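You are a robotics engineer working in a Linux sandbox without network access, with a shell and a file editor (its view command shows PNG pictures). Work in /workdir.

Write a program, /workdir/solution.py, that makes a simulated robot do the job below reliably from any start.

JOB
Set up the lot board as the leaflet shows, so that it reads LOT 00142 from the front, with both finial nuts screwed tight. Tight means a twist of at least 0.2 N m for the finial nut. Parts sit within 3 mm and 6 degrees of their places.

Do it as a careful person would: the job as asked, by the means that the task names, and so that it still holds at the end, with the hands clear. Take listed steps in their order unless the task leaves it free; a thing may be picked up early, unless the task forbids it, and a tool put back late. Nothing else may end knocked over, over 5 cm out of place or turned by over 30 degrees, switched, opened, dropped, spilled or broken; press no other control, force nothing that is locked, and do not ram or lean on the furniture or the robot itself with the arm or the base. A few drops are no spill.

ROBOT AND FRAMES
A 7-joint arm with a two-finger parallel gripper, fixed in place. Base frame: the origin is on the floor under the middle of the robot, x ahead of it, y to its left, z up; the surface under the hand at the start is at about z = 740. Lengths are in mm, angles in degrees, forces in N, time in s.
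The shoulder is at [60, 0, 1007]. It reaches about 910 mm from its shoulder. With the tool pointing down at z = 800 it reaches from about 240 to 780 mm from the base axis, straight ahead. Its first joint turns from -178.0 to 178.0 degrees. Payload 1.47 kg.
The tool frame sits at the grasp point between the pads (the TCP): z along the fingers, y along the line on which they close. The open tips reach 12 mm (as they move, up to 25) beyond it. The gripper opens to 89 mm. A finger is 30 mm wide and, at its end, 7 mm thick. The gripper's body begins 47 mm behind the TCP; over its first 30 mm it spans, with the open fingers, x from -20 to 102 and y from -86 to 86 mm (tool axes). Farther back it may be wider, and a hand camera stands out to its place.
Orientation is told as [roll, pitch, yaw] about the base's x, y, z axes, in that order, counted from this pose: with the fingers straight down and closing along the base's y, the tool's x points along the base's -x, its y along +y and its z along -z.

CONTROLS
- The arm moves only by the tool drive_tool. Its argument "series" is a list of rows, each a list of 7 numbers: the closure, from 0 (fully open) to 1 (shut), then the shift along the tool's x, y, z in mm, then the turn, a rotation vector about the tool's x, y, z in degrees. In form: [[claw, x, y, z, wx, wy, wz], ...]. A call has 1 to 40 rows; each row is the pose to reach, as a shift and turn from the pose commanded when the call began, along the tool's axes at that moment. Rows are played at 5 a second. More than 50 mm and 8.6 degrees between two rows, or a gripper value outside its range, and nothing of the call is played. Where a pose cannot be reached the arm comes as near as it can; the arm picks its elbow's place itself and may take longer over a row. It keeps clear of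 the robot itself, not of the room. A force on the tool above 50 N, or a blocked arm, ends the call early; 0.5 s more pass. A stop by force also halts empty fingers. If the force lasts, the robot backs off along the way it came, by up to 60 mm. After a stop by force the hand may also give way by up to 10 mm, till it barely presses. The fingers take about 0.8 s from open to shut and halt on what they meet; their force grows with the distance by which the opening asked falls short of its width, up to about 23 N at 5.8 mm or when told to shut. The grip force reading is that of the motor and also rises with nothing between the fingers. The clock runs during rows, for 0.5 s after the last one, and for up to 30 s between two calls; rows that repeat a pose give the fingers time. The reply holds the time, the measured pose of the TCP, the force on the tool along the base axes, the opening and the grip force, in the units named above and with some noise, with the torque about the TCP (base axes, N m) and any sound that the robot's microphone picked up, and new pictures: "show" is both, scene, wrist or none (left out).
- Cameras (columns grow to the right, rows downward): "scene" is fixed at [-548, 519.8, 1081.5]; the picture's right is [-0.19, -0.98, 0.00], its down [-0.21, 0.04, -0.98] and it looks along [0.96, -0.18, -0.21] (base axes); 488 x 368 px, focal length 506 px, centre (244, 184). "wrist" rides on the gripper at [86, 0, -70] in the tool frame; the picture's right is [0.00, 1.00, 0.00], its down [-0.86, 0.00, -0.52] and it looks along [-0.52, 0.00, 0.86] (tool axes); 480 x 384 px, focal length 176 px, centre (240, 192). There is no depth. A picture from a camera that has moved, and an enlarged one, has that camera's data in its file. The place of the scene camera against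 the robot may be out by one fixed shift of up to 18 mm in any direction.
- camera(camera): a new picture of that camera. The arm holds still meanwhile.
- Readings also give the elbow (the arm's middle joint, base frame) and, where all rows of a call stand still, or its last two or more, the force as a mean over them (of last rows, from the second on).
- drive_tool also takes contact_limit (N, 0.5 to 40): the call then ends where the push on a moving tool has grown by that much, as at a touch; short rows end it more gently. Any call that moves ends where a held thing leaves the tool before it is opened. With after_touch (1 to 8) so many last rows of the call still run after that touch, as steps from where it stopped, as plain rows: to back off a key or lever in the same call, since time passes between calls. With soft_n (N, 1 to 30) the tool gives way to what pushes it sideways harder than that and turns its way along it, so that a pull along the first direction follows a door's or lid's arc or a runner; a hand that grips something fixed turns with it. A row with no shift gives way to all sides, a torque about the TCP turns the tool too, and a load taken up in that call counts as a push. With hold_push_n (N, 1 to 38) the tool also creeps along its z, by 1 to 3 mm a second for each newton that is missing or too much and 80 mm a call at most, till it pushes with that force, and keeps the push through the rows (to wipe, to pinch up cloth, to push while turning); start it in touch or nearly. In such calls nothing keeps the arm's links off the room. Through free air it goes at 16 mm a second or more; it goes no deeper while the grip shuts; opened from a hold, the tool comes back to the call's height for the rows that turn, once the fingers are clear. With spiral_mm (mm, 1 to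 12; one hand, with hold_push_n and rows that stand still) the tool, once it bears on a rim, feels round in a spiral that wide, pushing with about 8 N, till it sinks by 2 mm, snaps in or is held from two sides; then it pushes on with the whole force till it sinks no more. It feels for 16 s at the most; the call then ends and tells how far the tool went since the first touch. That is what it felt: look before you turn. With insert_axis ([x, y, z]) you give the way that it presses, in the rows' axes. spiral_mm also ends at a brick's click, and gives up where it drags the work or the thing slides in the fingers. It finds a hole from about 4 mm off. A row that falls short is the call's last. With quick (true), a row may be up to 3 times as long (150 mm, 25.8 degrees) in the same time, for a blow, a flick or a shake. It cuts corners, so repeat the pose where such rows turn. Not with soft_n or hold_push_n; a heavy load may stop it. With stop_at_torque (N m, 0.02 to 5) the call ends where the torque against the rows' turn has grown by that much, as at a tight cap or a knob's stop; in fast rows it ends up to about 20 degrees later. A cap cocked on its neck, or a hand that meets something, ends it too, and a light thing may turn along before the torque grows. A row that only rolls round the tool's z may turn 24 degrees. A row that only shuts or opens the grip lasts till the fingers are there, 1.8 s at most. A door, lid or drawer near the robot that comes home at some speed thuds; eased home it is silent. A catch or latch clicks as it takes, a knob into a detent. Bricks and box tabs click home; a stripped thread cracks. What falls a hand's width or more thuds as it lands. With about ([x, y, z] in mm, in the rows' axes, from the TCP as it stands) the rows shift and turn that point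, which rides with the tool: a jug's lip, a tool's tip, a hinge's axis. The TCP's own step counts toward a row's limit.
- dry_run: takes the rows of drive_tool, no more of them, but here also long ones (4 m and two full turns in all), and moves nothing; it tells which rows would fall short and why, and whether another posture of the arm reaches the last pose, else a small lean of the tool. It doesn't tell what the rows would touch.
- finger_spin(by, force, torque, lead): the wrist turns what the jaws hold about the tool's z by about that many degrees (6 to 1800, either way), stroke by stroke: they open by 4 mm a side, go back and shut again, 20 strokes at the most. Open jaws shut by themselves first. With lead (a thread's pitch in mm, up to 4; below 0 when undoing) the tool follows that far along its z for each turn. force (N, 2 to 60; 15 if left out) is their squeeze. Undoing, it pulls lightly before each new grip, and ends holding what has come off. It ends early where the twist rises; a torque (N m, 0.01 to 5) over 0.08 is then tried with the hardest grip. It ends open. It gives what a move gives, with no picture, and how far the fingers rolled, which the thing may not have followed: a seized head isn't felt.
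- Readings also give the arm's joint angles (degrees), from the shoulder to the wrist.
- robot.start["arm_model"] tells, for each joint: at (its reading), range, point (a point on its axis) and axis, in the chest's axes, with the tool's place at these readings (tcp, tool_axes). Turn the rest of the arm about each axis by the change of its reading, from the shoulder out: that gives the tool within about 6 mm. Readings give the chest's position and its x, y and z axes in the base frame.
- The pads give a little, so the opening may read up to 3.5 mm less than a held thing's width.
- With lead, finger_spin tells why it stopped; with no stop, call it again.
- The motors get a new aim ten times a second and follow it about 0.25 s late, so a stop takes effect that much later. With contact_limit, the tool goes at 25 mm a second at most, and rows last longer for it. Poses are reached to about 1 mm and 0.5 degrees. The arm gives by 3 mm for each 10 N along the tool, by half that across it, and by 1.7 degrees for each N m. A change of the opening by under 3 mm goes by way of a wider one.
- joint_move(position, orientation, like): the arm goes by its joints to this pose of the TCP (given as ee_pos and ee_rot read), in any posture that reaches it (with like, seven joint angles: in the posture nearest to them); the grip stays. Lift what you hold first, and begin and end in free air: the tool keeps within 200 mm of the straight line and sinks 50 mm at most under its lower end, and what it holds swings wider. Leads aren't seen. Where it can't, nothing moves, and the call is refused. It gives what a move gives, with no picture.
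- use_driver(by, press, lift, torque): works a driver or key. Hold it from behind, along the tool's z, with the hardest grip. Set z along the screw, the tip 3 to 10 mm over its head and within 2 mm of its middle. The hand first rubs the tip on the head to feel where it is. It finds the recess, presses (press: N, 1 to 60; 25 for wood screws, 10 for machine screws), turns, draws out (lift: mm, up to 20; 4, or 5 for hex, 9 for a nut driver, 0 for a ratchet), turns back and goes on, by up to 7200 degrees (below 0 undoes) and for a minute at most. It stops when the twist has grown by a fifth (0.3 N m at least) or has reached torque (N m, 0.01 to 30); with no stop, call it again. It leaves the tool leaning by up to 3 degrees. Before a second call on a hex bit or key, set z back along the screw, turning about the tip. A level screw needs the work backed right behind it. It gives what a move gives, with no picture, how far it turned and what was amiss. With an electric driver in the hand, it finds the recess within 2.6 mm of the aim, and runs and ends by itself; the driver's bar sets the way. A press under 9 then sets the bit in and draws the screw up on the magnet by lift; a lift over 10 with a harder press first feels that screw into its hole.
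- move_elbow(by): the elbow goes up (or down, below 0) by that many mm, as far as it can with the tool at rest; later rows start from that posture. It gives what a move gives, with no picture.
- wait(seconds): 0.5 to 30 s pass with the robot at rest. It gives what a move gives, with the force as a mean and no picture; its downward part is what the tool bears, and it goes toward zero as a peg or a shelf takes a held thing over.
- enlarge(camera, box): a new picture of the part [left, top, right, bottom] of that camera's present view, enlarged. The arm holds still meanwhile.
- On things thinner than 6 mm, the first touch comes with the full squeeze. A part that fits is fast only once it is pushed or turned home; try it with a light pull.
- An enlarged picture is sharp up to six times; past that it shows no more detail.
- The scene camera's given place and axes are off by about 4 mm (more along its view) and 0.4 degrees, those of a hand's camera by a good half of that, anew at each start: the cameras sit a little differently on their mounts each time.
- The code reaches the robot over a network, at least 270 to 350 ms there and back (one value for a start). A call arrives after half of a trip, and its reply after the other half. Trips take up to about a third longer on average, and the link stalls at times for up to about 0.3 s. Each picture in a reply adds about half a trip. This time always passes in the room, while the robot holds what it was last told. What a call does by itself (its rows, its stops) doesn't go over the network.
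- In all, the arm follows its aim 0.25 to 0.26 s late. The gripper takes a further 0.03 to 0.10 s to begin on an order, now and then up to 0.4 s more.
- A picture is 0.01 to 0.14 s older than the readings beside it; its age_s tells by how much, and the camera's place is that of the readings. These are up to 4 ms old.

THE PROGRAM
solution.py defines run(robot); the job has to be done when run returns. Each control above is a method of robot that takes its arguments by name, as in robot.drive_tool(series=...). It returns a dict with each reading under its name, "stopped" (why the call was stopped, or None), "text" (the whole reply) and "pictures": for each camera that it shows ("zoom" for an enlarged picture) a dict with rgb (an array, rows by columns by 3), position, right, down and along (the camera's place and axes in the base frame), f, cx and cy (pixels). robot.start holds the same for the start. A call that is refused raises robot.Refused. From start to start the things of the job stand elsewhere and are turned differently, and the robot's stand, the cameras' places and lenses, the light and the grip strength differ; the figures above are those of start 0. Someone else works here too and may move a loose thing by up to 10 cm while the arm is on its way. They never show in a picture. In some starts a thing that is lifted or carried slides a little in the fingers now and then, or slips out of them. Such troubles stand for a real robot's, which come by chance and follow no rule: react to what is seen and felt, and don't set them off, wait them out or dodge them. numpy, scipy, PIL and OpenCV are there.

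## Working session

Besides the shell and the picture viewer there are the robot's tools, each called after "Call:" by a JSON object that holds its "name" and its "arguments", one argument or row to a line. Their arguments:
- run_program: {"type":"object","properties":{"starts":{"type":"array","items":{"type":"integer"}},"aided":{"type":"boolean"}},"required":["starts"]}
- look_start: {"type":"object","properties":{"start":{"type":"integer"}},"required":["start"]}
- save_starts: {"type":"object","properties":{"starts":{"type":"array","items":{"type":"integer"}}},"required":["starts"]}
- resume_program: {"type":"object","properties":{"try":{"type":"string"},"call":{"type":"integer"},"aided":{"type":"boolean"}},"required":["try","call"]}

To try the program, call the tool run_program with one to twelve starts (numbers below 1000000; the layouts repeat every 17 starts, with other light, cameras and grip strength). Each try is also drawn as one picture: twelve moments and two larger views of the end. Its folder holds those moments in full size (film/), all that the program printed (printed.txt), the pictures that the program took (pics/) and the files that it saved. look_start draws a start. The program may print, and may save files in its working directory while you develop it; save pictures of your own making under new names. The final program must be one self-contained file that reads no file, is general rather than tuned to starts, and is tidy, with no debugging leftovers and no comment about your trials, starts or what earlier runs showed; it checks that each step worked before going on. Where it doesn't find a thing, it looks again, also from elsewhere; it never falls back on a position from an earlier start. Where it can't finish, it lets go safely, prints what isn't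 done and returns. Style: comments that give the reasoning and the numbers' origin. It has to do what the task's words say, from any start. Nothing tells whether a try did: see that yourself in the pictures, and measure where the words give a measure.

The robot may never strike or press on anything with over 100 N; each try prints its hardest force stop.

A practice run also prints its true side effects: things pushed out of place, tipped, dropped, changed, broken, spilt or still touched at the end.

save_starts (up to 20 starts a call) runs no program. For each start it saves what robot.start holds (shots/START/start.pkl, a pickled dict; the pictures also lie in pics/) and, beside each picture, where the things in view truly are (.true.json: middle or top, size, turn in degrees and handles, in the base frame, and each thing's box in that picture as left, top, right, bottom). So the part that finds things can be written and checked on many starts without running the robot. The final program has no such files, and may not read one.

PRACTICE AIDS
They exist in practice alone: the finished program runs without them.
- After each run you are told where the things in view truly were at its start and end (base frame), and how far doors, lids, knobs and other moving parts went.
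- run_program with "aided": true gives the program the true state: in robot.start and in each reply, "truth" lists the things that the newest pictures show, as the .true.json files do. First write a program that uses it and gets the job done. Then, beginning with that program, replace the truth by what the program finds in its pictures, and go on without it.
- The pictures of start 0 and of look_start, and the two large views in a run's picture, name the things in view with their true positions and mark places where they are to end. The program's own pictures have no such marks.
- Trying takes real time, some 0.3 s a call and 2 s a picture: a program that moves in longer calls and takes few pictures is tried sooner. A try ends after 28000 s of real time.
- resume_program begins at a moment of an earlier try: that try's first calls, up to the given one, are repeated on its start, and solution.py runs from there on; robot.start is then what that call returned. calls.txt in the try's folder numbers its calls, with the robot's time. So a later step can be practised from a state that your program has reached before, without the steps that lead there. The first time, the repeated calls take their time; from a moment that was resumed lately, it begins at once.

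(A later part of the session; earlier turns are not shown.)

```bash
cd /workdir; wc -l dev/p*.py; grep -n "^def \|^class \|^    def " dev/p2_arm.py dev/p3_job.py
```

```text
   765 dev/p1_b039.py
   824 dev/p1_b053.py
   858 dev/p1_b055.py
   862 dev/p1_see.py
   220 dev/p2_arm.py
  1026 dev/p3_b039.py
  1169 dev/p3_b053.py
  1169 dev/p3_b055.py
  1181 dev/p3_job.py
   592 dev/p3_old.py
    41 dev/p4_debug.py
  8707 total
dev/p2_arm.py:10:class Trouble(Exception):
dev/p2_arm.py:14:class GiveUp(Exception):
dev/p2_arm.py:18:def hand(xyz, yaw, lean=0.0):
dev/p2_arm.py:23:def raised(T, by):
dev/p2_arm.py:27:def at_height(T, z):
dev/p2_arm.py:31:def polar(T):
dev/p2_arm.py:36:def from_polar(radius, bearing, z):
dev/p2_arm.py:40:def wrist_roll(T):
dev/p2_arm.py:45:def stretch(T):
dev/p2_arm.py:55:def within_reach(T):
dev/p2_arm.py:65:def hand_hull(opening):
dev/p2_arm.py:78:class Arm:
dev/p2_arm.py:81:    def __init__(self, robot):
dev/p2_arm.py:88:    def read(self, reply):
dev/p2_arm.py:95:    def ask(self, control, **arguments):
dev/p2_arm.py:101:    def drive(self, poses, **options):
dev/p2_arm.py:114:    def follow(self, poses, **options):
dev/p2_arm.py:131:    def line(self, goal, step=30.0, **options):
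dev/p2_arm.py:137:    def free_line(self, goal, step=30.0):
dev/p2_arm.py:141:    def ease(self, goal):
dev/p2_arm.py:145:    def settle(self, goal, point=(0, 0, 0), within=0.5):
dev/p2_arm.py:153:    def swing_path(self, goal, inset=0.0):
dev/p2_arm.py:179:    def open_to(self, opening):
dev/p2_arm.py:185:    def pixels(self, T, points):
dev/p2_arm.py:191:    def would_show(self, T, points):
dev/p2_arm.py:196:    def look(self, points=None, margin=15.0):
dev/p2_arm.py:208:    def picture(self, area):
dev/p2_arm.py:216:    def learn_camera(self):
dev/p3_job.py:13:class Part:
dev/p3_job.py:16:    def __init__(self, name, material, shape, thickness, grips, T):
dev/p3_job.py:26:    def ground(self):
dev/p3_job.py:31:def pinch(height, yaw, lean, thickness, x=0.0):
dev/p3_job.py:37:def tile_part(digit, T):
dev/p3_job.py:46:def bar_part(T):
dev/p3_job.py:52:def nut_part(T):
dev/p3_job.py:59:def missing(part):
dev/p3_job.py:74:def fingertips(T, opening):
dev/p3_job.py:79:def over_table(T, opening):
dev/p3_job.py:85:def side_grips(shape, T):
dev/p3_job.py:105:def rolling(side, yaw, width, height):
dev/p3_job.py:116:def same_place(A, B):
dev/p3_job.py:121:def between(left, right):
dev/p3_job.py:126:class Job:
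dev/p3_job.py:127:    def __init__(self, robot):
dev/p3_job.py:138:    def obstacles(self, skip=()):
dev/p3_job.py:157:    def clearance(self, points, skip=()):
dev/p3_job.py:164:    def strain(self, T, opening, skip=(), wanted=30):
dev/p3_job.py:171:    def safe_height(self, T):
dev/p3_job.py:179:    def travel(self, goal):
dev/p3_job.py:202:    def look_down(self, spots, points=None, yaw=None, height=303.0, lean=LOOK_LEAN):
dev/p3_job.py:215:    def survey_view(self, bearing, radius=300.0, z=1170.0):
dev/p3_job.py:221:    def stand_up(self, radius, z):
dev/p3_job.py:245:    def sweep(self):
dev/p3_job.py:264:    def survey(self):
dev/p3_job.py:304:    def plan_round(self, T, turn):
dev/p3_job.py:313:    def search(self, name, T, finder):
dev/p3_job.py:322:    def board(self):
dev/p3_job.py:325:    def calibrate(self):
dev/p3_job.py:347:    def find_frame_again(self):
dev/p3_job.py:353:    def check_frame(self, area, slack=0.0):
dev/p3_job.py:367:    def sight(self, centre_of, T, yaw):
dev/p3_job.py:376:    def sight_stud(self, x, yaw):
dev/p3_job.py:386:    def was_blocked(self, goal):
dev/p3_job.py:390:    def choose_grip(self, part, place=None):
dev/p3_job.py:407:    def views_of(self, part):
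dev/p3_job.py:417:    def lose(self, part, why):
dev/p3_job.py:421:    def stands_near(self, part):
dev/p3_job.py:437:    def pick(self, part, grip):
dev/p3_job.py:459:    def approach(self, part, goal, width):
dev/p3_job.py:467:    def grasp(self, part, goal, width):
dev/p3_job.py:486:    def seen_height(self):
dev/p3_job.py:499:    def measure_held(self):
dev/p3_job.py:506:    def carry(self, spot, area, slack=0.0):
dev/p3_job.py:521:    def height_over(self, place):
dev/p3_job.py:524:    def lower(self, place, top, keys, to=-6.0):
dev/p3_job.py:539:    def release(self, opening):
dev/p3_job.py:544:    def put_back(self):
dev/p3_job.py:551:    def press_home(self, top):
dev/p3_job.py:568:    def screened(self, view, part):
dev/p3_job.py:574:    def leads(self, part):
dev/p3_job.py:591:    def hunt(self, part):
dev/p3_job.py:605:    def on_table(self, point):
dev/p3_job.py:608:    def could_lie(self, part, T):
dev/p3_job.py:617:    def examine(self, part, near):
dev/p3_job.py:638:    def measure_fallen_bar(self, views, near):
dev/p3_job.py:648:    def read_face(self, tile):
dev/p3_job.py:664:    def read_plate(self, bar):
dev/p3_job.py:683:    def free_spots(self):
dev/p3_job.py:699:    def leaning_strain(self, T, width, part, wanted):
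dev/p3_job.py:704:    def plan_tip(self, part):
dev/p3_job.py:739:    def take_fallen(self, part, goal, width):
dev/p3_job.py:748:    def touch_down(self, end):
dev/p3_job.py:759:    def move_fallen(self, part, goal, width, end):
dev/p3_job.py:765:    def roll_strain(self, place, spare, side, yaw, width, height):
dev/p3_job.py:775:    def bar_places(self):
dev/p3_job.py:782:    def right_bar(self, bar, known):
dev/p3_job.py:816:    def move_bar(self, bar, place):
dev/p3_job.py:835:    def stands_at(self, part, T):
dev/p3_job.py:843:    def recover(self, part, seats):
dev/p3_job.py:868:    def find_tile(self, digit):
dev/p3_job.py:895:    def find_holders_again(self):
dev/p3_job.py:903:    def seat(self, slot):
dev/p3_job.py:906:    def fetch_tile(self, slot):
dev/p3_job.py:925:    def insert_tile(self, slot):
dev/p3_job.py:940:    def set_tile(self, slot):
dev/p3_job.py:954:    def read_board(self):
dev/p3_job.py:970:    def fetch_bar(self, spot):
dev/p3_job.py:994:    def start_bar(self, spot):
dev/p3_job.py:1015:    def mount_bar(self, spot):
dev/p3_job.py:1026:    def set_bar(self):
dev/p3_job.py:1043:    def fetch_nut(self, x, spot):
dev/p3_job.py:1058:    def on_thread(self, place):
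dev/p3_job.py:1065:    def lift_off(self):
dev/p3_job.py:1076:    def start_nut(self, x, spot):
dev/p3_job.py:1096:    def spin_nut(self, seat, height, by):
dev/p3_job.py:1110:    def tighten_nut(self, seat):
dev/p3_job.py:1130:    def set_nut(self, x):
dev/p3_job.py:1143:    def persist(self, step, *args):
dev/p3_job.py:1155:    def stand_clear(self):
dev/p3_job.py:1168:def run(robot):
```

```bash
cd /workdir; sed -n 1,570p dev/p3_job.py
```

```text
# ---------------------------------------------------------------- the job
ABOVE = TABLE + 210       # TCP height at which the fingertips clear the finished board by 25 mm
PITCH, THREAD = 1.25, 7.3   # the M8 stud's pitch, and how far the nut screws down it
TWIST = 0.3               # N m; half as much again as the job asks
LEAST_TWIST = 0.25        # N m; what the job asks plus 2.5 times the wrist's noise
NUT_GRIP = 27.5           # TCP over the nut's underside
SIGHT_RANGE = 275.0       # camera over what it measures: 0.26 mm a pixel, with the hand clear of all
INKED = 0.35              # log brightness by which a digit's strokes are darker than its tile, at least
LOOK_LEAN = 18.0          # puts what is right under the camera well above the fingers in its picture


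class Part:
    """A loose part: how it looks, how it is gripped, and where it is."""

    def __init__(self, name, material, shape, thickness, grips, T):
        self.name, self.material, self.shape = name, material, shape
        self.bounds = np.array([shape.hull.min(0) - 1, shape.hull.max(0) + 1])
        self.thickness = thickness
        self.grips = grips          # possible tool poses in the part's own frame, while it stands
        self.T = T
        self.in_hand = None         # its pose in the tool frame, once it has been gripped
        self.lost = False           # it is no longer known to stand at T
        self.look_error = 0.0       # how much too high it shows in the present grip

    def ground(self):
        """The point on the table under its middle."""
        return np.r_[apply(self.T, self.bounds.mean(0))[:2], TABLE]


def pinch(height, yaw, lean, thickness, x=0.0):
    """A grip whose fingertips, 30 mm wide, have their lowest corner at this height."""
    return (pose(yaw=yaw) @ hand((x, 0, height + 15 * abs(np.sin(np.radians(lean)))), 0, lean)
            @ shift(z=-tip_reach(thickness)))


def tile_part(digit, T):
    # The deepest grip ends 10 mm over the holder's rails and is the firmest; the others keep
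    # the hand higher where it must. Leaning along the tile gains reach; leaning the other
    # way, 7 mm off the middle, gains 16 mm of room from a wall.
    grips = [pinch(TILE_H - depth, yaw, lean, TILE_T, off - depth / 2 * np.sin(np.radians(lean)))
             for depth in (44, 32, 20) for lean, off in ((0, 0), (12, 0), (20, 0), (-5, -7)) for yaw in (0, 180)]
    return Part(f"tile {digit}", digit, TILE, TILE_T, grips, T)


def bar_part(T):
    # Upright over its middle the pads cover 26 of its 28 mm; leaning keeps the hand off other things.
    grips = [pinch(2, yaw, lean, BAR_T) for lean in (0, 15, -15) for yaw in (0, 180)]
    return Part("header bar", "dark wood", BAR, BAR_T, grips, T)


def nut_part(T):
    # The pads take the drum, with their lowest corner 3 mm over its underside. Leaning
    # keeps the hand off the frame where a nut stands close to it.
    grips = [pinch(3, yaw, lean, NUT_D) for lean in (0, -15) for yaw in range(0, 360, 15)]
    return Part("finial nut", "brass", NUT, NUT_D, grips, T)


def missing(part):
    part.lost = True
    return part


# For a part that has fallen over: the widths by which it can be held along its axes, and the
# ways to set it down with what each costs: standing, lying face up, lying face down, and at
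# worst on another edge. A nut rights itself from up to 40 degrees, so it may be let go on
# the rim of its drum.
WIDTHS = {TILE: {0: TILE_W, 1: TILE_T, 2: TILE_H}, NUT: {0: NUT_D}}
RESTS = {TILE: [(0, np.eye(4)), (100, pose((0, -36, 3), roll=-90)), (130, pose((0, 36, 3), roll=90)),
                (300, ON_EDGE), (300, ON_EDGE @ END_OVER_END), (400, END_OVER_END)],
         NUT: [(0, np.eye(4)), (10, pose((0, 0, 4.5), roll=-20)), (100, pose((0, -17, 13), roll=-90))]}


def fingertips(T, opening):
    """The outer corners of the fingertips, allowing for 5 mm of travel."""
    return apply(T, lattice([-15, 15], np.array([-1, 1]) * (opening / 2 + 12), [tip_reach(opening)]))


def over_table(T, opening):
    """Whether the hand leans no further than the arm can follow, and its body clears the table."""
    body = hand_hull(opening)
    return T[2, 2] < -0.47 and apply(T, body[body[:, 2] < 0])[:, 2].min() > TABLE + 6


def side_grips(shape, T):
    """Grips on a part that lies anyhow, as (tool pose, width, square mm under each pad)."""
    core = apply(T, CORES[shape])
    centre = core.mean(0)
    lows = np.unique(np.maximum(TABLE + 1.2, [centre[2] - 12, core[:, 2].max() - 16]))   # fingertip heights
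    for axis, width in WIDTHS[shape].items():
        if abs(T[2, axis]) > 0.4:
            continue
        for y in (T[:3, axis], -T[:3, axis]):
            square = pose(centre, np.degrees(np.arctan2(-y[0], y[1])), roll=np.degrees(np.arcsin(y[2])))
            for along, lean, low in lattice(np.arange(-18, 19, 6), np.arange(-60, 61, 15), lows):
                grip = square @ hand((along, 0, 0), 0, lean) @ shift(z=-tip_reach(width))
                sink = fingertips(grip, width)[:, 2].min() - low
                grip = shift(*-sink * square[:3, 2] / square[2, 2]) @ grip
                x, _, z = apply(inv(grip), core).T
                area = np.sum((abs(x) < 15) & (z < tip_reach(width))) / width
                if area > 15 and over_table(grip, width + 16):
                    yield grip, width, area


def rolling(side, yaw, width, height):
    """Tool poses that roll the bar over a lower edge: gripping, letting go, and drawing away.

    On its wider face it topples at 52 degrees. At 55, the lower finger still fits
    between it and the table, if it holds only the top 10 mm.
    """
    grip, edge = pinch(height - 10, yaw, 0, width), shift(y=-side * width / 2)
    tipped = edge @ pose(roll=55 * side) @ inv(edge) @ grip
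    return grip, tipped, shift(0, -45 * side, 6) @ tipped


def same_place(A, B):
    """Within what the job allows: 3 mm and 6 degrees."""
    return gap(A, B) < 3 and np.linalg.norm(six_of(inv(A) @ B)[3:]) < 6


def between(left, right):
    """The pose on the table midway between two points, with x from the first to the second."""
    return pose((*(left + right)[:2] / 2, TABLE), np.degrees(np.arctan2(*(right - left)[1::-1])))


class Job:
    def __init__(self, robot):
        self.robot, self.arm = robot, Arm(robot)
        self.arm.learn_camera()
        self.frame = self.leaflet = self.bar = self.table_edge = None
        self.nuts, self.holders, self.walls = [], [], []
        self.tile = self.nut = None     # the ones being set
        self.filled, self.bar_on = set(), False
        self.holders_lost = False
        self.blocked = []               # hand poses at which something was in the way

    # ------------------------------------------------------------ keeping clear
    def obstacles(self, skip=()):
        """Poses and boxes. skip holds parts, "frame" or "holders"."""
        things = [(shift(*SHOULDER, TABLE), box(70, 70, (0, 330)))]       # the robot's own column
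        things += [(T, box(2000, (0, 500), 2000)) for T in self.walls]
        if self.frame is not None and "frame" not in skip:
            top = POST_TOP + BAR_H if self.bar_on else SLOT_MOUTH
            things += [(self.frame, box(x, y, (0, z))) for x, y, z in ((165, 48, 14), (156, 19, 26), (156, 11, top))]
            things += [(self.seat(slot), box(23, 6, (0, TILE_H + 2))) for slot in self.filled]
            things += [(self.frame, box((x - 13, x + 13), 13, (0, STUD_TOP + 21 * self.bar_on)))
                       for x in (-STUD_X, STUD_X)]
        for T, places, tiles in self.holders * ("holders" not in skip):
            things.append((T, box(holder_length(places) / 2, 25, (0, HOLDER_TOP))))
            things += [(T, tile_box(x, HOLDER_FLOOR)) for _, x in tiles]
        things += [(part.T, part.bounds) for part in [self.bar, *self.nuts]
                   if part and not part.lost and part not in skip and part is not self.arm.load]
        if self.leaflet is not None:
            things.append((self.leaflet @ pose(roll=-SHEET_LEAN), box(SHEET_W / 2, (0, 90), (0, SHEET_H))))
        return things

    def clearance(self, points, skip=()):
        least = 100.0
        for T, (low, high) in self.obstacles(skip):
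            local = apply(inv(T), points)
            least = min(least, np.linalg.norm(local - np.clip(local, low, high), axis=1).min())
        return least

    def strain(self, T, opening, skip=(), wanted=30):
        """How bad a hand pose is: near to other things, or near to an end of the arm's range."""
        room = self.clearance(apply(T, hand_hull(opening)), skip)
        roll, far = abs(wrist_roll(T)), stretch(at_height(T, max(T[2, 3], ABOVE - 40)))
        return (max(0, wanted - room) ** 2 / 3 + max(0, roll - 140) ** 2 / 6 + roll / 90
                + max(0, far - 612, 270 - stretch(T)) ** 2 / 10)

    def safe_height(self, T):
        """The TCP height at which hand and load, even if it slides, clear all on the table."""
        load = self.arm.load
        if not load:
            return ABOVE
        lowest = apply(T @ load.in_hand, corners(load.bounds))[:, 2].min()
        return max(ABOVE, T[2, 3] - lowest + TABLE + STUD_TOP + 21 * self.bar_on + 35)

    def travel(self, goal):
        """Up, round, and to the goal or the safe height over it, whichever is higher."""
        arm = self.arm
        # Joints 1 and 3 creep against each other from move to move, till one is at its end.
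        first, _, third = arm.reply["joint angles"][:3]
        if abs(first) > 170 or (not arm.load and max(abs(first - polar(arm.T)[1]), abs(third)) > 70):
            note('stand up', arm.reply["joint angles"], stretch(arm.T))
            self.stand_up(476, 1080)        # there they are in line, and turn back with the hand at rest
        if arm.T[2, 3] < self.safe_height(arm.T) - 5:
            arm.free_line(at_height(arm.T, self.safe_height(arm.T)))
        goal = at_height(goal, max(goal[2, 3], self.safe_height(goal)))
        hull = hand_hull(arm.opening)
        if arm.load:
            hull = np.vstack([hull, apply(arm.load.in_hand, np.linspace(*arm.load.bounds, 20)),
                              apply(arm.load.in_hand, corners(arm.load.bounds))])
        paths = [arm.swing_path(goal, inset) for inset in (0, 50, 100, 150)]
        rooms = [np.array([self.clearance(apply(T, hull), ["frame"]) for T in path]) for path in paths]
        best = np.argmin([np.mean(np.maximum(0, 40 - room) ** 2) + k for k, room in enumerate(rooms)])
        if rooms[best].min() <= 0:
            raise Trouble("there is no clear way for the hand")
        if arm.follow(paths[best]):
            raise Trouble(f"a move was stopped: {arm.reply['stopped']}")

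    def look_down(self, spots, points=None, yaw=None, height=303.0, lean=LOOK_LEAN):
        """Brings the camera over one of the spots, in the easiest pose that shows the points."""
        arm, points = self.arm, spots if points is None else points

        def cost(T):
            turn = wrist_roll(T) - wrist_roll(arm.T) if yaw is None else 6 * wrap(yaw_of(T) - yaw)
            return (self.strain(T, arm.opening, ["frame"], 55) + 40 * (1 - arm.would_show(T, points))
                    + abs(turn) / 30)

        self.travel(min((hand((*spot[:2], TABLE + height), (yaw or 0) + turn, lean) @ shift(*-CAMERA_ON_HAND)
                         for spot in spots for turn in range(0, 360, 15)), key=cost))

    # ------------------------------------------------------------ finding things
    def survey_view(self, bearing, radius=300.0, z=1170.0):
        """A picture outwards over the table. At this radius the hand stays near the robot."""
        options = [hand(from_polar(r, bearing, z), bearing + 180, 26) for r in radius - np.arange(0, 100, 20)]
        self.travel(min(options, key=lambda T: self.strain(T, FULL_OPENING, wanted=40) - polar(T)[0] / 20))
        return self.arm.look()

    def stand_up(self, radius, z):
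        """Goes up to this radius and height, and into the elbow-up posture that wrist_roll assumes."""
        arm = self.arm
        bearing = polar(arm.T)[1]
        if self.frame is not None:      # keep off the walls
            bearing = np.clip(bearing, *polar(self.frame)[1] + np.array([-15, 15]))
        place = from_polar(radius, bearing, z)
        try:
            arm.free_line(at_height(arm.T, z))
        except Trouble:         # with joint 1 at its end, the way across is the only one
            if arm.T[2, 3] < self.safe_height(arm.T) - 20:
                raise
        arm.free_line(shift(*(place - arm.T[:3, 3])) @ arm.T)
        posture = np.array([bearing, (radius - 476) / 6, 0, 105, 0, 90, 0])

        def take(like):
            return arm.ask(self.robot.joint_move, position=place.tolist(), like=like.tolist(),
                           orientation=[0, 0, wrap(bearing + 180)])
        try:
            take(posture)
        except Trouble:         # too far for one move
            take((posture + arm.reply["joint angles"]) / 2)
            take(posture)

    def sweep(self):
        """Looks round until the frame shows; returns the views by their bearing."""
        optics, first = self.arm.optics, polar(self.arm.T)[1]
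        views, bearing = {}, first
        for _ in range(8):
            view = views[bearing] = self.survey_view(bearing)
            optics.tint = table_tint(np.vstack([v.colour[::4, ::4].reshape(-1, 3) for v in views.values()]))
            self.frame = find_frame(Plan([view], from_polar(450, bearing, 0), 400), frame_shape())
            if self.frame is not None:
                return views
            # Go on at the side that shows more dark wood, but in the end try both.
            ends = min(views), max(views)
            wood = [share([views[end]], np.array([from_polar(r, end + side * a, TABLE)
                                                  for r in range(280, 700, 10) for a in range(40)]), "dark wood")
                    for end, side in zip(ends, (-1, 1))]
            right = (wood[0] > wood[1] and ends[0] > first - 80) or ends[1] > first + 80
            bearing = ends[0] - 30 if right else ends[1] + 30
        raise GiveUp("the lot board frame isn't to be seen")

    def survey(self):
        """Finds all the things. Where one is missing, looks further round and from elsewhere."""
        self.stand_up(300, 1170)
        seen = self.sweep()
        middle = polar(self.frame)[1]
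        views = [view for bearing, view in seen.items() if abs(bearing - middle) < 65]
        ring = apply(self.frame, lattice(np.arange(-200, 201, 5), [-90, -70, 70, 90], [0]))
        colours = np.vstack([view.sample(view.project(ring[view.shows(ring)])[0][None])[0]
                             for view in views if view.shows(ring).any()])
        self.arm.optics.tint = table_tint(colours)
        for offsets, radius, z in (((-35, 0, 35), 300, 1170), ((-55, -18, 18, 55), 340, 1200)):
            wanted = [middle + d for d in offsets
                      if radius != 300 or min(abs(middle + d - b) for b in seen) > 10]
< truncated lines 277-298 >
...eaflet', tell(self.leaflet))
        note('walls', *[(round(yaw_of(w), 1), round(-inv(w)[1, 3])) for w in self.walls])
        note('holders', *[(tell(T).round().tolist(), p, [(d, int(x)) for d, x in tiles]) for T, p, tiles in self.holders])
        if len(self.holders) < 2:
            raise Trouble("a tile holder isn't to be seen")

    def plan_round(self, T, turn):
        """Fresh pictures of the place round a thing, from a side that changes with each turn."""
        bearing = polar(T)[1]
        offsets, radius, z = (((-12, 12), 320, 1170), ((-30, 0, 30), 340, 1200), ((-45, -15, 15, 45), 290, 1130))[turn]
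        plan = Plan([self.survey_view(bearing + d, radius, z) for d in offsets], T[:2, 3], 330 + 100 * turn)
        if self.leaflet is not None:
            plan.take(self.leaflet, SHEET_W / 2 + 5, (5, 400))
        return plan

    def search(self, name, T, finder):
        """Looks for a thing that isn't where it was, up to three times."""
        for turn in range(3):
            found = finder(self.plan_round(T, turn))
            if found is not None:
                note('found again', name)
                return found
        raise GiveUp(f"the {name} isn't to be seen")

    def board(self):
        return frame_shape(self.filled, self.bar_on)

    def calibrate(self):
        """Sees the frame from both ends, two heights and two leans, which gives the camera's error too."""
        optics, views = self.arm.optics, []
        for turn, x, height, lean in ((0, -70, 290, 0), (0, 70, 390, 32), (180, 70, 390, 0), (180, -70, 310, 32)):
            self.look_down(apply(self.frame, [(x, 0, 0)]), None, yaw_of(self.frame) + turn, height, lean)
            views.append(self.arm.look(apply(self.frame, corners(box(165, 48, (0, 70)))), 15))
            views.append(self.arm.look(apply(self.frame, corners(box((x - 35, x + 35), 45, (20, 72)))), 10))
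        fits = []
        for start in lattice([-3, 3], np.arange(-10.5, 11, 3), [0]):     # its long edges lie 3 mm apart
            optics.mount = np.zeros(6)
            fits.append((*fit(views, self.board(), self.frame @ shift(*start), reaches=(8, 5, 4, 3, 2, 1.5, 1),
                              calibrate=True), optics.mount))
        T, support, optics.mount = max(fits, key=lambda result: result[1])
        note('calibrate', 0, tell(T), support, optics.mount, front_brass(views, T), sum(f[1] > support - 0.03 for f in fits))
        # The right fit has a support of 0.7 or more, and brass where the strips are. The task
        # puts the camera's error at a few mm and tenths of a degree.
        if support < 0.6 or front_brass(views, T) < 0.25 or np.abs(optics.mount[3:]).max() > 0.9:
            optics.mount = np.zeros(6)
            self.find_frame_again()
            raise Trouble("the frame wasn't where it had been seen")
        self.frame = T

    def find_frame_again(self):
        T = self.search("frame", self.frame, lambda plan: find_frame(plan, self.board()))
        # Tiles and bar hide the brass that tells its front, which then is the side that it was.
        turned = self.filled and abs(wrap(yaw_of(T) - yaw_of(self.frame))) > 90
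        self.frame = T @ ABOUT_TURN if turned else T

    def check_frame(self, area, slack=0.0):
        """Measures the frame from where the hand is; tells whether it is still about there.

        A pose that is known better than this look can tell is kept, up to a slack in mm.
        """
        views = [self.arm.look(apply(self.frame, corners(part)), 8) for part in (box(165, 48, (0, 90)), area)]
        T, support = fit(views, self.board(), self.frame, reaches=(3, 2, 1.5, 1))
        if support < 0.65:
            T, support = fit_near(views, self.board(), self.frame, ON_TABLE, (6, 4, 2, 1.5, 1), (-6, 0, 6), (-6, 0, 6))
        note('  frame', tell(T), support, six_of(inv(self.frame) @ T)[[0, 1, 5]])
        if support > 0.5 and gap(T, self.frame) + 2.5 * abs(wrap(yaw_of(T) - yaw_of(self.frame))) > slack:
            self.frame = T
        return support > 0.5

    def sight(self, centre_of, T, yaw):
        """A stud's or a hole's place, seen from straight above, where its height does no harm.

        Things that must meet are seen from the same distance and with the hand turned as it will be
        for gripping or placing, so the camera's errors cancel. None if the thing doesn't show.
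        """
        self.look_down([T[:3, 3]], None, yaw, T[2, 3] - TABLE + SIGHT_RANGE)
        return centre_of(self.arm.look([T[:3, 3]], 15), T)

    def sight_stud(self, x, yaw):
        for _ in range(2):
            stud = self.sight(stud_centre, self.frame @ shift(x, 0, STUD_TOP), yaw)
            if stud is not None:
                return stud
            if not self.check_frame(box((x - 50, x + 50), 50, (0, POST_TOP))):
                self.find_frame_again()
        raise Trouble("a stud can't be made out")

    # ------------------------------------------------------------ picking and placing
    def was_blocked(self, goal):
        misses = [six_of(inv(T) @ goal) for T in self.blocked]
        return any(np.linalg.norm(miss[:3]) < 15 and np.linalg.norm(miss[3:]) < 35 for miss in misses)

    def choose_grip(self, part, place=None):
        opening, height = part.thickness + 16, part.T[2, 3] - TABLE
        grips, skip = part.grips, [part]
        if part.shape is TILE and height > SLOT_FLOOR - 3:
            skip.append("frame")
            grips = [grip for grip in grips if fingertips(grip, TILE_T)[:, 2].min() + height > SLOT_MOUTH]
        elif part.shape is TILE and height > 3:
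            skip.append("holders")

        def cost(grip):
            total = self.strain(part.T @ grip, opening, skip) + 100 * self.was_blocked(part.T @ grip)
            if place is not None:
                total += self.strain(place @ grip, opening, [part, "frame"])
            # Upright, deep and in the middle, if it can be.
            return total + 60 * (1 + grip[2, 2]) + 2 * grip[2, 3] + 3 * np.hypot(*grip[:2, 3])
        return min(grips, key=cost)

    def views_of(self, part):
        views = [self.arm.look(apply(part.T, corners(part.bounds)), 15)]
        if part.shape is BAR:
            holes = apply(part.T, lattice([-STUD_X, STUD_X], [0], [BAR_H]))
            views += [self.arm.look([hole], 26) for hole in holes[views[0].shows(holes)]]
        if part.shape is TILE:
            views[0].screens += [(T, holder_shape(places, [x for _, x in tiles]).boxes)
                                 for T, places, tiles in self.holders] + [(self.frame, self.board().boxes)]
        return views

    def lose(self, part, why):
        part.lost = True
        raise Trouble(f"the {part.name} {why}")

    def stands_near(self, part):
        """Fits the part, from a place that is good to some 10 mm, in pictures from above."""
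        views = self.views_of(part)
        T, support = fit_near(views, part.shape, part.T, ON_TABLE if part.shape is BAR else UPRIGHT,
                              (5, 3, 2, 1), (0, -7, 7), (0, -5, 5))
        top = {TILE: lattice(np.arange(-17, 18, 2), [-1, 1], [TILE_H]),
               BAR: lattice(np.arange(-130, 131, 4), [-8, 8], [BAR_H]),
               NUT: lattice([-6, 0, 6], [-6, 0, 6], [25])}[part.shape]
        colour = share(views, apply(T, top), part.material)
        note('  measure', part.name, tell(T), support, colour, six_of(inv(part.T) @ T)[[0, 1, 5]], 'true', true_off(self.arm, T, part))
        # Wood shows its edges less. Glare may bleach a part, but an empty slot's support stays under 0.9.
        if support < (0.95 if colour < 0.3 else 0.48 if part.shape is BAR else 0.55):
            return False
        part.T = T
        return True

    def pick(self, part, grip):
        """Measures a standing part and takes it."""
        yaw = yaw_of(part.T @ grip)
        if part.shape is BAR:
            holes = [self.sight(hole_centre, part.T @ shift(x, 0, BAR_H), yaw) for x in (-STUD_X, STUD_X)]
            if any(hole is None for hole in holes) or abs(np.linalg.norm(holes[0] - holes[1]) - 2 * STUD_X) > 3:
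                self.lose(part, "isn't where it was")
            note('  holes', np.linalg.norm(holes[0] - holes[1]), six_of(inv(part.T) @ between(*holes))[[0, 1, 5]], 'true', true_off(self.arm, between(*holes), part))
            part.T = between(*holes)
        else:
            self.look_down([part.T[:3, 3]], apply(part.T, corners(part.bounds)), yaw)
            if not self.stands_near(part):
                self.lose(part, "isn't where it was")
        self.approach(part, part.T @ grip, part.thickness)
        # A last look with the fingertips just over the part, in case it has been moved.
        # The bar's ends don't show from there.
        T, support = fit(self.views_of(part), part.shape, part.T, ACROSS if part.shape is BAR else UPRIGHT, (3, 2, 1))
        note('  last look', support, six_of(inv(part.T) @ T)[:2])
        if support < 0.45 or gap(T, part.T) > 2.5:
            self.lose(part, "has moved")
        self.grasp(part, part.T @ grip, part.thickness)

    def approach(self, part, goal, width):
        """Brings the fingers, open by 8 mm on each side, to 40 mm over a grip."""
        self.arm.open_to(width + 16)
        self.travel(goal)
        if self.arm.line(raised(goal, 40), 10, contact_limit=5):
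            self.blocked.append(goal)
            self.lose(part, "has something in the way over it")

    def grasp(self, part, goal, width):
        arm = self.arm
        arm.settle(raised(goal, 38), within=1.0)
        if arm.line(goal, 5, contact_limit=4) and arm.T[2, 3] > goal[2, 3] + 2:
            self.blocked.append(goal)
            self.lose(part, "was in the fingers' way")
        arm.settle(goal)
        arm.open_to(0)
        note('  gripped', arm.opening, six_of(inv(goal) @ arm.T), arm.reply['wrist_force'])
        if not part.thickness - 4 < arm.opening < width + 2:
            arm.open_to(width + 16)
            self.lose(part, "wasn't between the fingers")
        # The pads centre and square the part across themselves; the rest stays as it stood.
        off = six_of(inv(arm.T) @ goal) * [1, 0, 1, 0, 1, 0]
        part.in_hand, arm.load, arm.held_at = nudge(off) @ inv(goal) @ part.T, part, arm.opening
        if part.shape is NUT:       # it can't have slid yet, so what shows is the look's error
            part.look_error = self.seen_height() or 0.0
        arm.free_line(raised(arm.T, 30), 6)

    def seen_height(self):
        """How far over its known place in the fingers the nut shows; None if it doesn't show."""
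        arm, nut = self.arm, self.arm.load
        T = arm.T @ nut.in_hand
        views = [arm.look(apply(T, corners(nut.bounds) - [0, 0, 6]), 12)]
        views[0].screens.pop()
        slid, support = fit(views, NUT, T, SLIDING, (3, 2, 1))
        far, far_support = fit_near(views, NUT, T, SLIDING, (3, 2, 1), zs=(-4, -8, -12, -16))
        note('  held', nut.name, six_of(inv(T) @ slid)[2], support, 'far', six_of(inv(T) @ far)[2], far_support, arm.opening, 'true', true_off(arm, T, nut))
        if far_support > support + 0.15:        # shadows have edges too
            slid, support = far, far_support
        return (inv(T) @ slid)[2, 3] if support > 0.5 else None

    def measure_held(self):
        """Allows for the nut's sliding down in the fingers. Tiles and bar find their depth by touch."""
        nut, seen = self.arm.load, self.seen_height()
        # A look is off by up to 2.5 mm, but repeats to 1 mm within one grip.
        if seen is not None and seen - nut.look_error < -1.5:
            nut.in_hand = nut.in_hand @ shift(z=seen - nut.look_error)

    def carry(self, spot, area, slack=0.0):
        """Carries the load over its spot on the frame, measuring the frame on the way."""
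        arm = self.arm
        # The bar would hide the frame, so it first stops a little short of it.
        near = np.sign(apply(inv(self.frame), (*SHOULDER, 0))[1])
        aside = shift(y=45 * near if arm.load.shape is BAR else 0)
        self.travel(self.frame @ aside @ spot @ inv(arm.load.in_hand))
        if not self.check_frame(area, slack):
            self.find_frame_again()
            raise Trouble("the frame wasn't where it had been seen")
        if arm.load.shape is NUT:
            self.measure_held()
        note('  true', true_off(arm, arm.T @ arm.load.in_hand, arm.load))
        self.travel(self.frame @ spot @ inv(arm.load.in_hand))

    def height_over(self, place):
        return (self.arm.T @ self.arm.load.in_hand)[2, 3] - place[2, 3]

    def lower(self, place, top, keys, to=-6.0):
        """Lowers the load onto its place, which it first meets at the height top.

        keys are the points of the load that must be in line. Returns the height left.
        """
        arm = self.arm
        goal = place @ inv(arm.load.in_hand)
        touched = arm.line(raised(goal, top + 14), 10, contact_limit=5)     # if so, it hangs lower
        above = at_height(goal, arm.T[2, 3] + 6) if touched else raised(goal, top + 12)
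        arm.settle(above, apply(arm.load.in_hand, keys), 0.4)
        note('  aim', touched, (apply(arm.T @ arm.load.in_hand, keys) - apply(place, keys))[:, :2])
        arm.ease(raised(goal, to))
        note('  lowered', self.height_over(place), (apply(arm.T @ arm.load.in_hand, keys) - apply(place, keys))[:, :2], arm.reply['wrist_force'], arm.reply['ft_torque'])
        return self.height_over(place)

    def release(self, opening):
        self.arm.load = None
        self.arm.open_to(opening)
        self.arm.free_line(raised(self.arm.T, 40), 10)

    def put_back(self):
        """Sets the load down where it was picked up."""
        part = self.arm.load
        self.travel(part.T @ inv(part.in_hand))
        self.lower(part.T, HOLDER_TOP, [(0, 0, 0)])
        self.release(self.arm.held_at + 16)

    def press_home(self, top):
        """Presses lightly on a part's top with the shut fingers; returns how far it stands too high."""
        arm = self.arm
        touch = hand(top[:3, 3] + [0, 0, tip_reach(0)], yaw_of(arm.T))
        if np.linalg.norm((touch - arm.T)[:2, 3]) > 40:
            touch = min((touch @ pose(yaw=turn) for turn in range(0, 360, 30)),
                        key=lambda T: self.strain(T, 0, ["frame"]))
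            self.travel(touch)
        arm.open_to(0)
        if not arm.line(raised(touch, 12), 10, contact_limit=5):
            arm.line(raised(touch, -6), 2, contact_limit=5)
        height = apply(arm.T, (0, 0, tip_reach(0)))[2] - top[2, 3]
        note('  pressed', height, arm.reply['wrist_force'])
        arm.free_line(raised(arm.T, 20))
        return height

    # ------------------------------------------------------------ fallen and moved parts
    def screened(self, view, part):
        """The view without the things that hide the part or could be taken for it."""
        low = 0 if part.shape is BAR else 27        # a small part may lie on the frame's base or a holder
```

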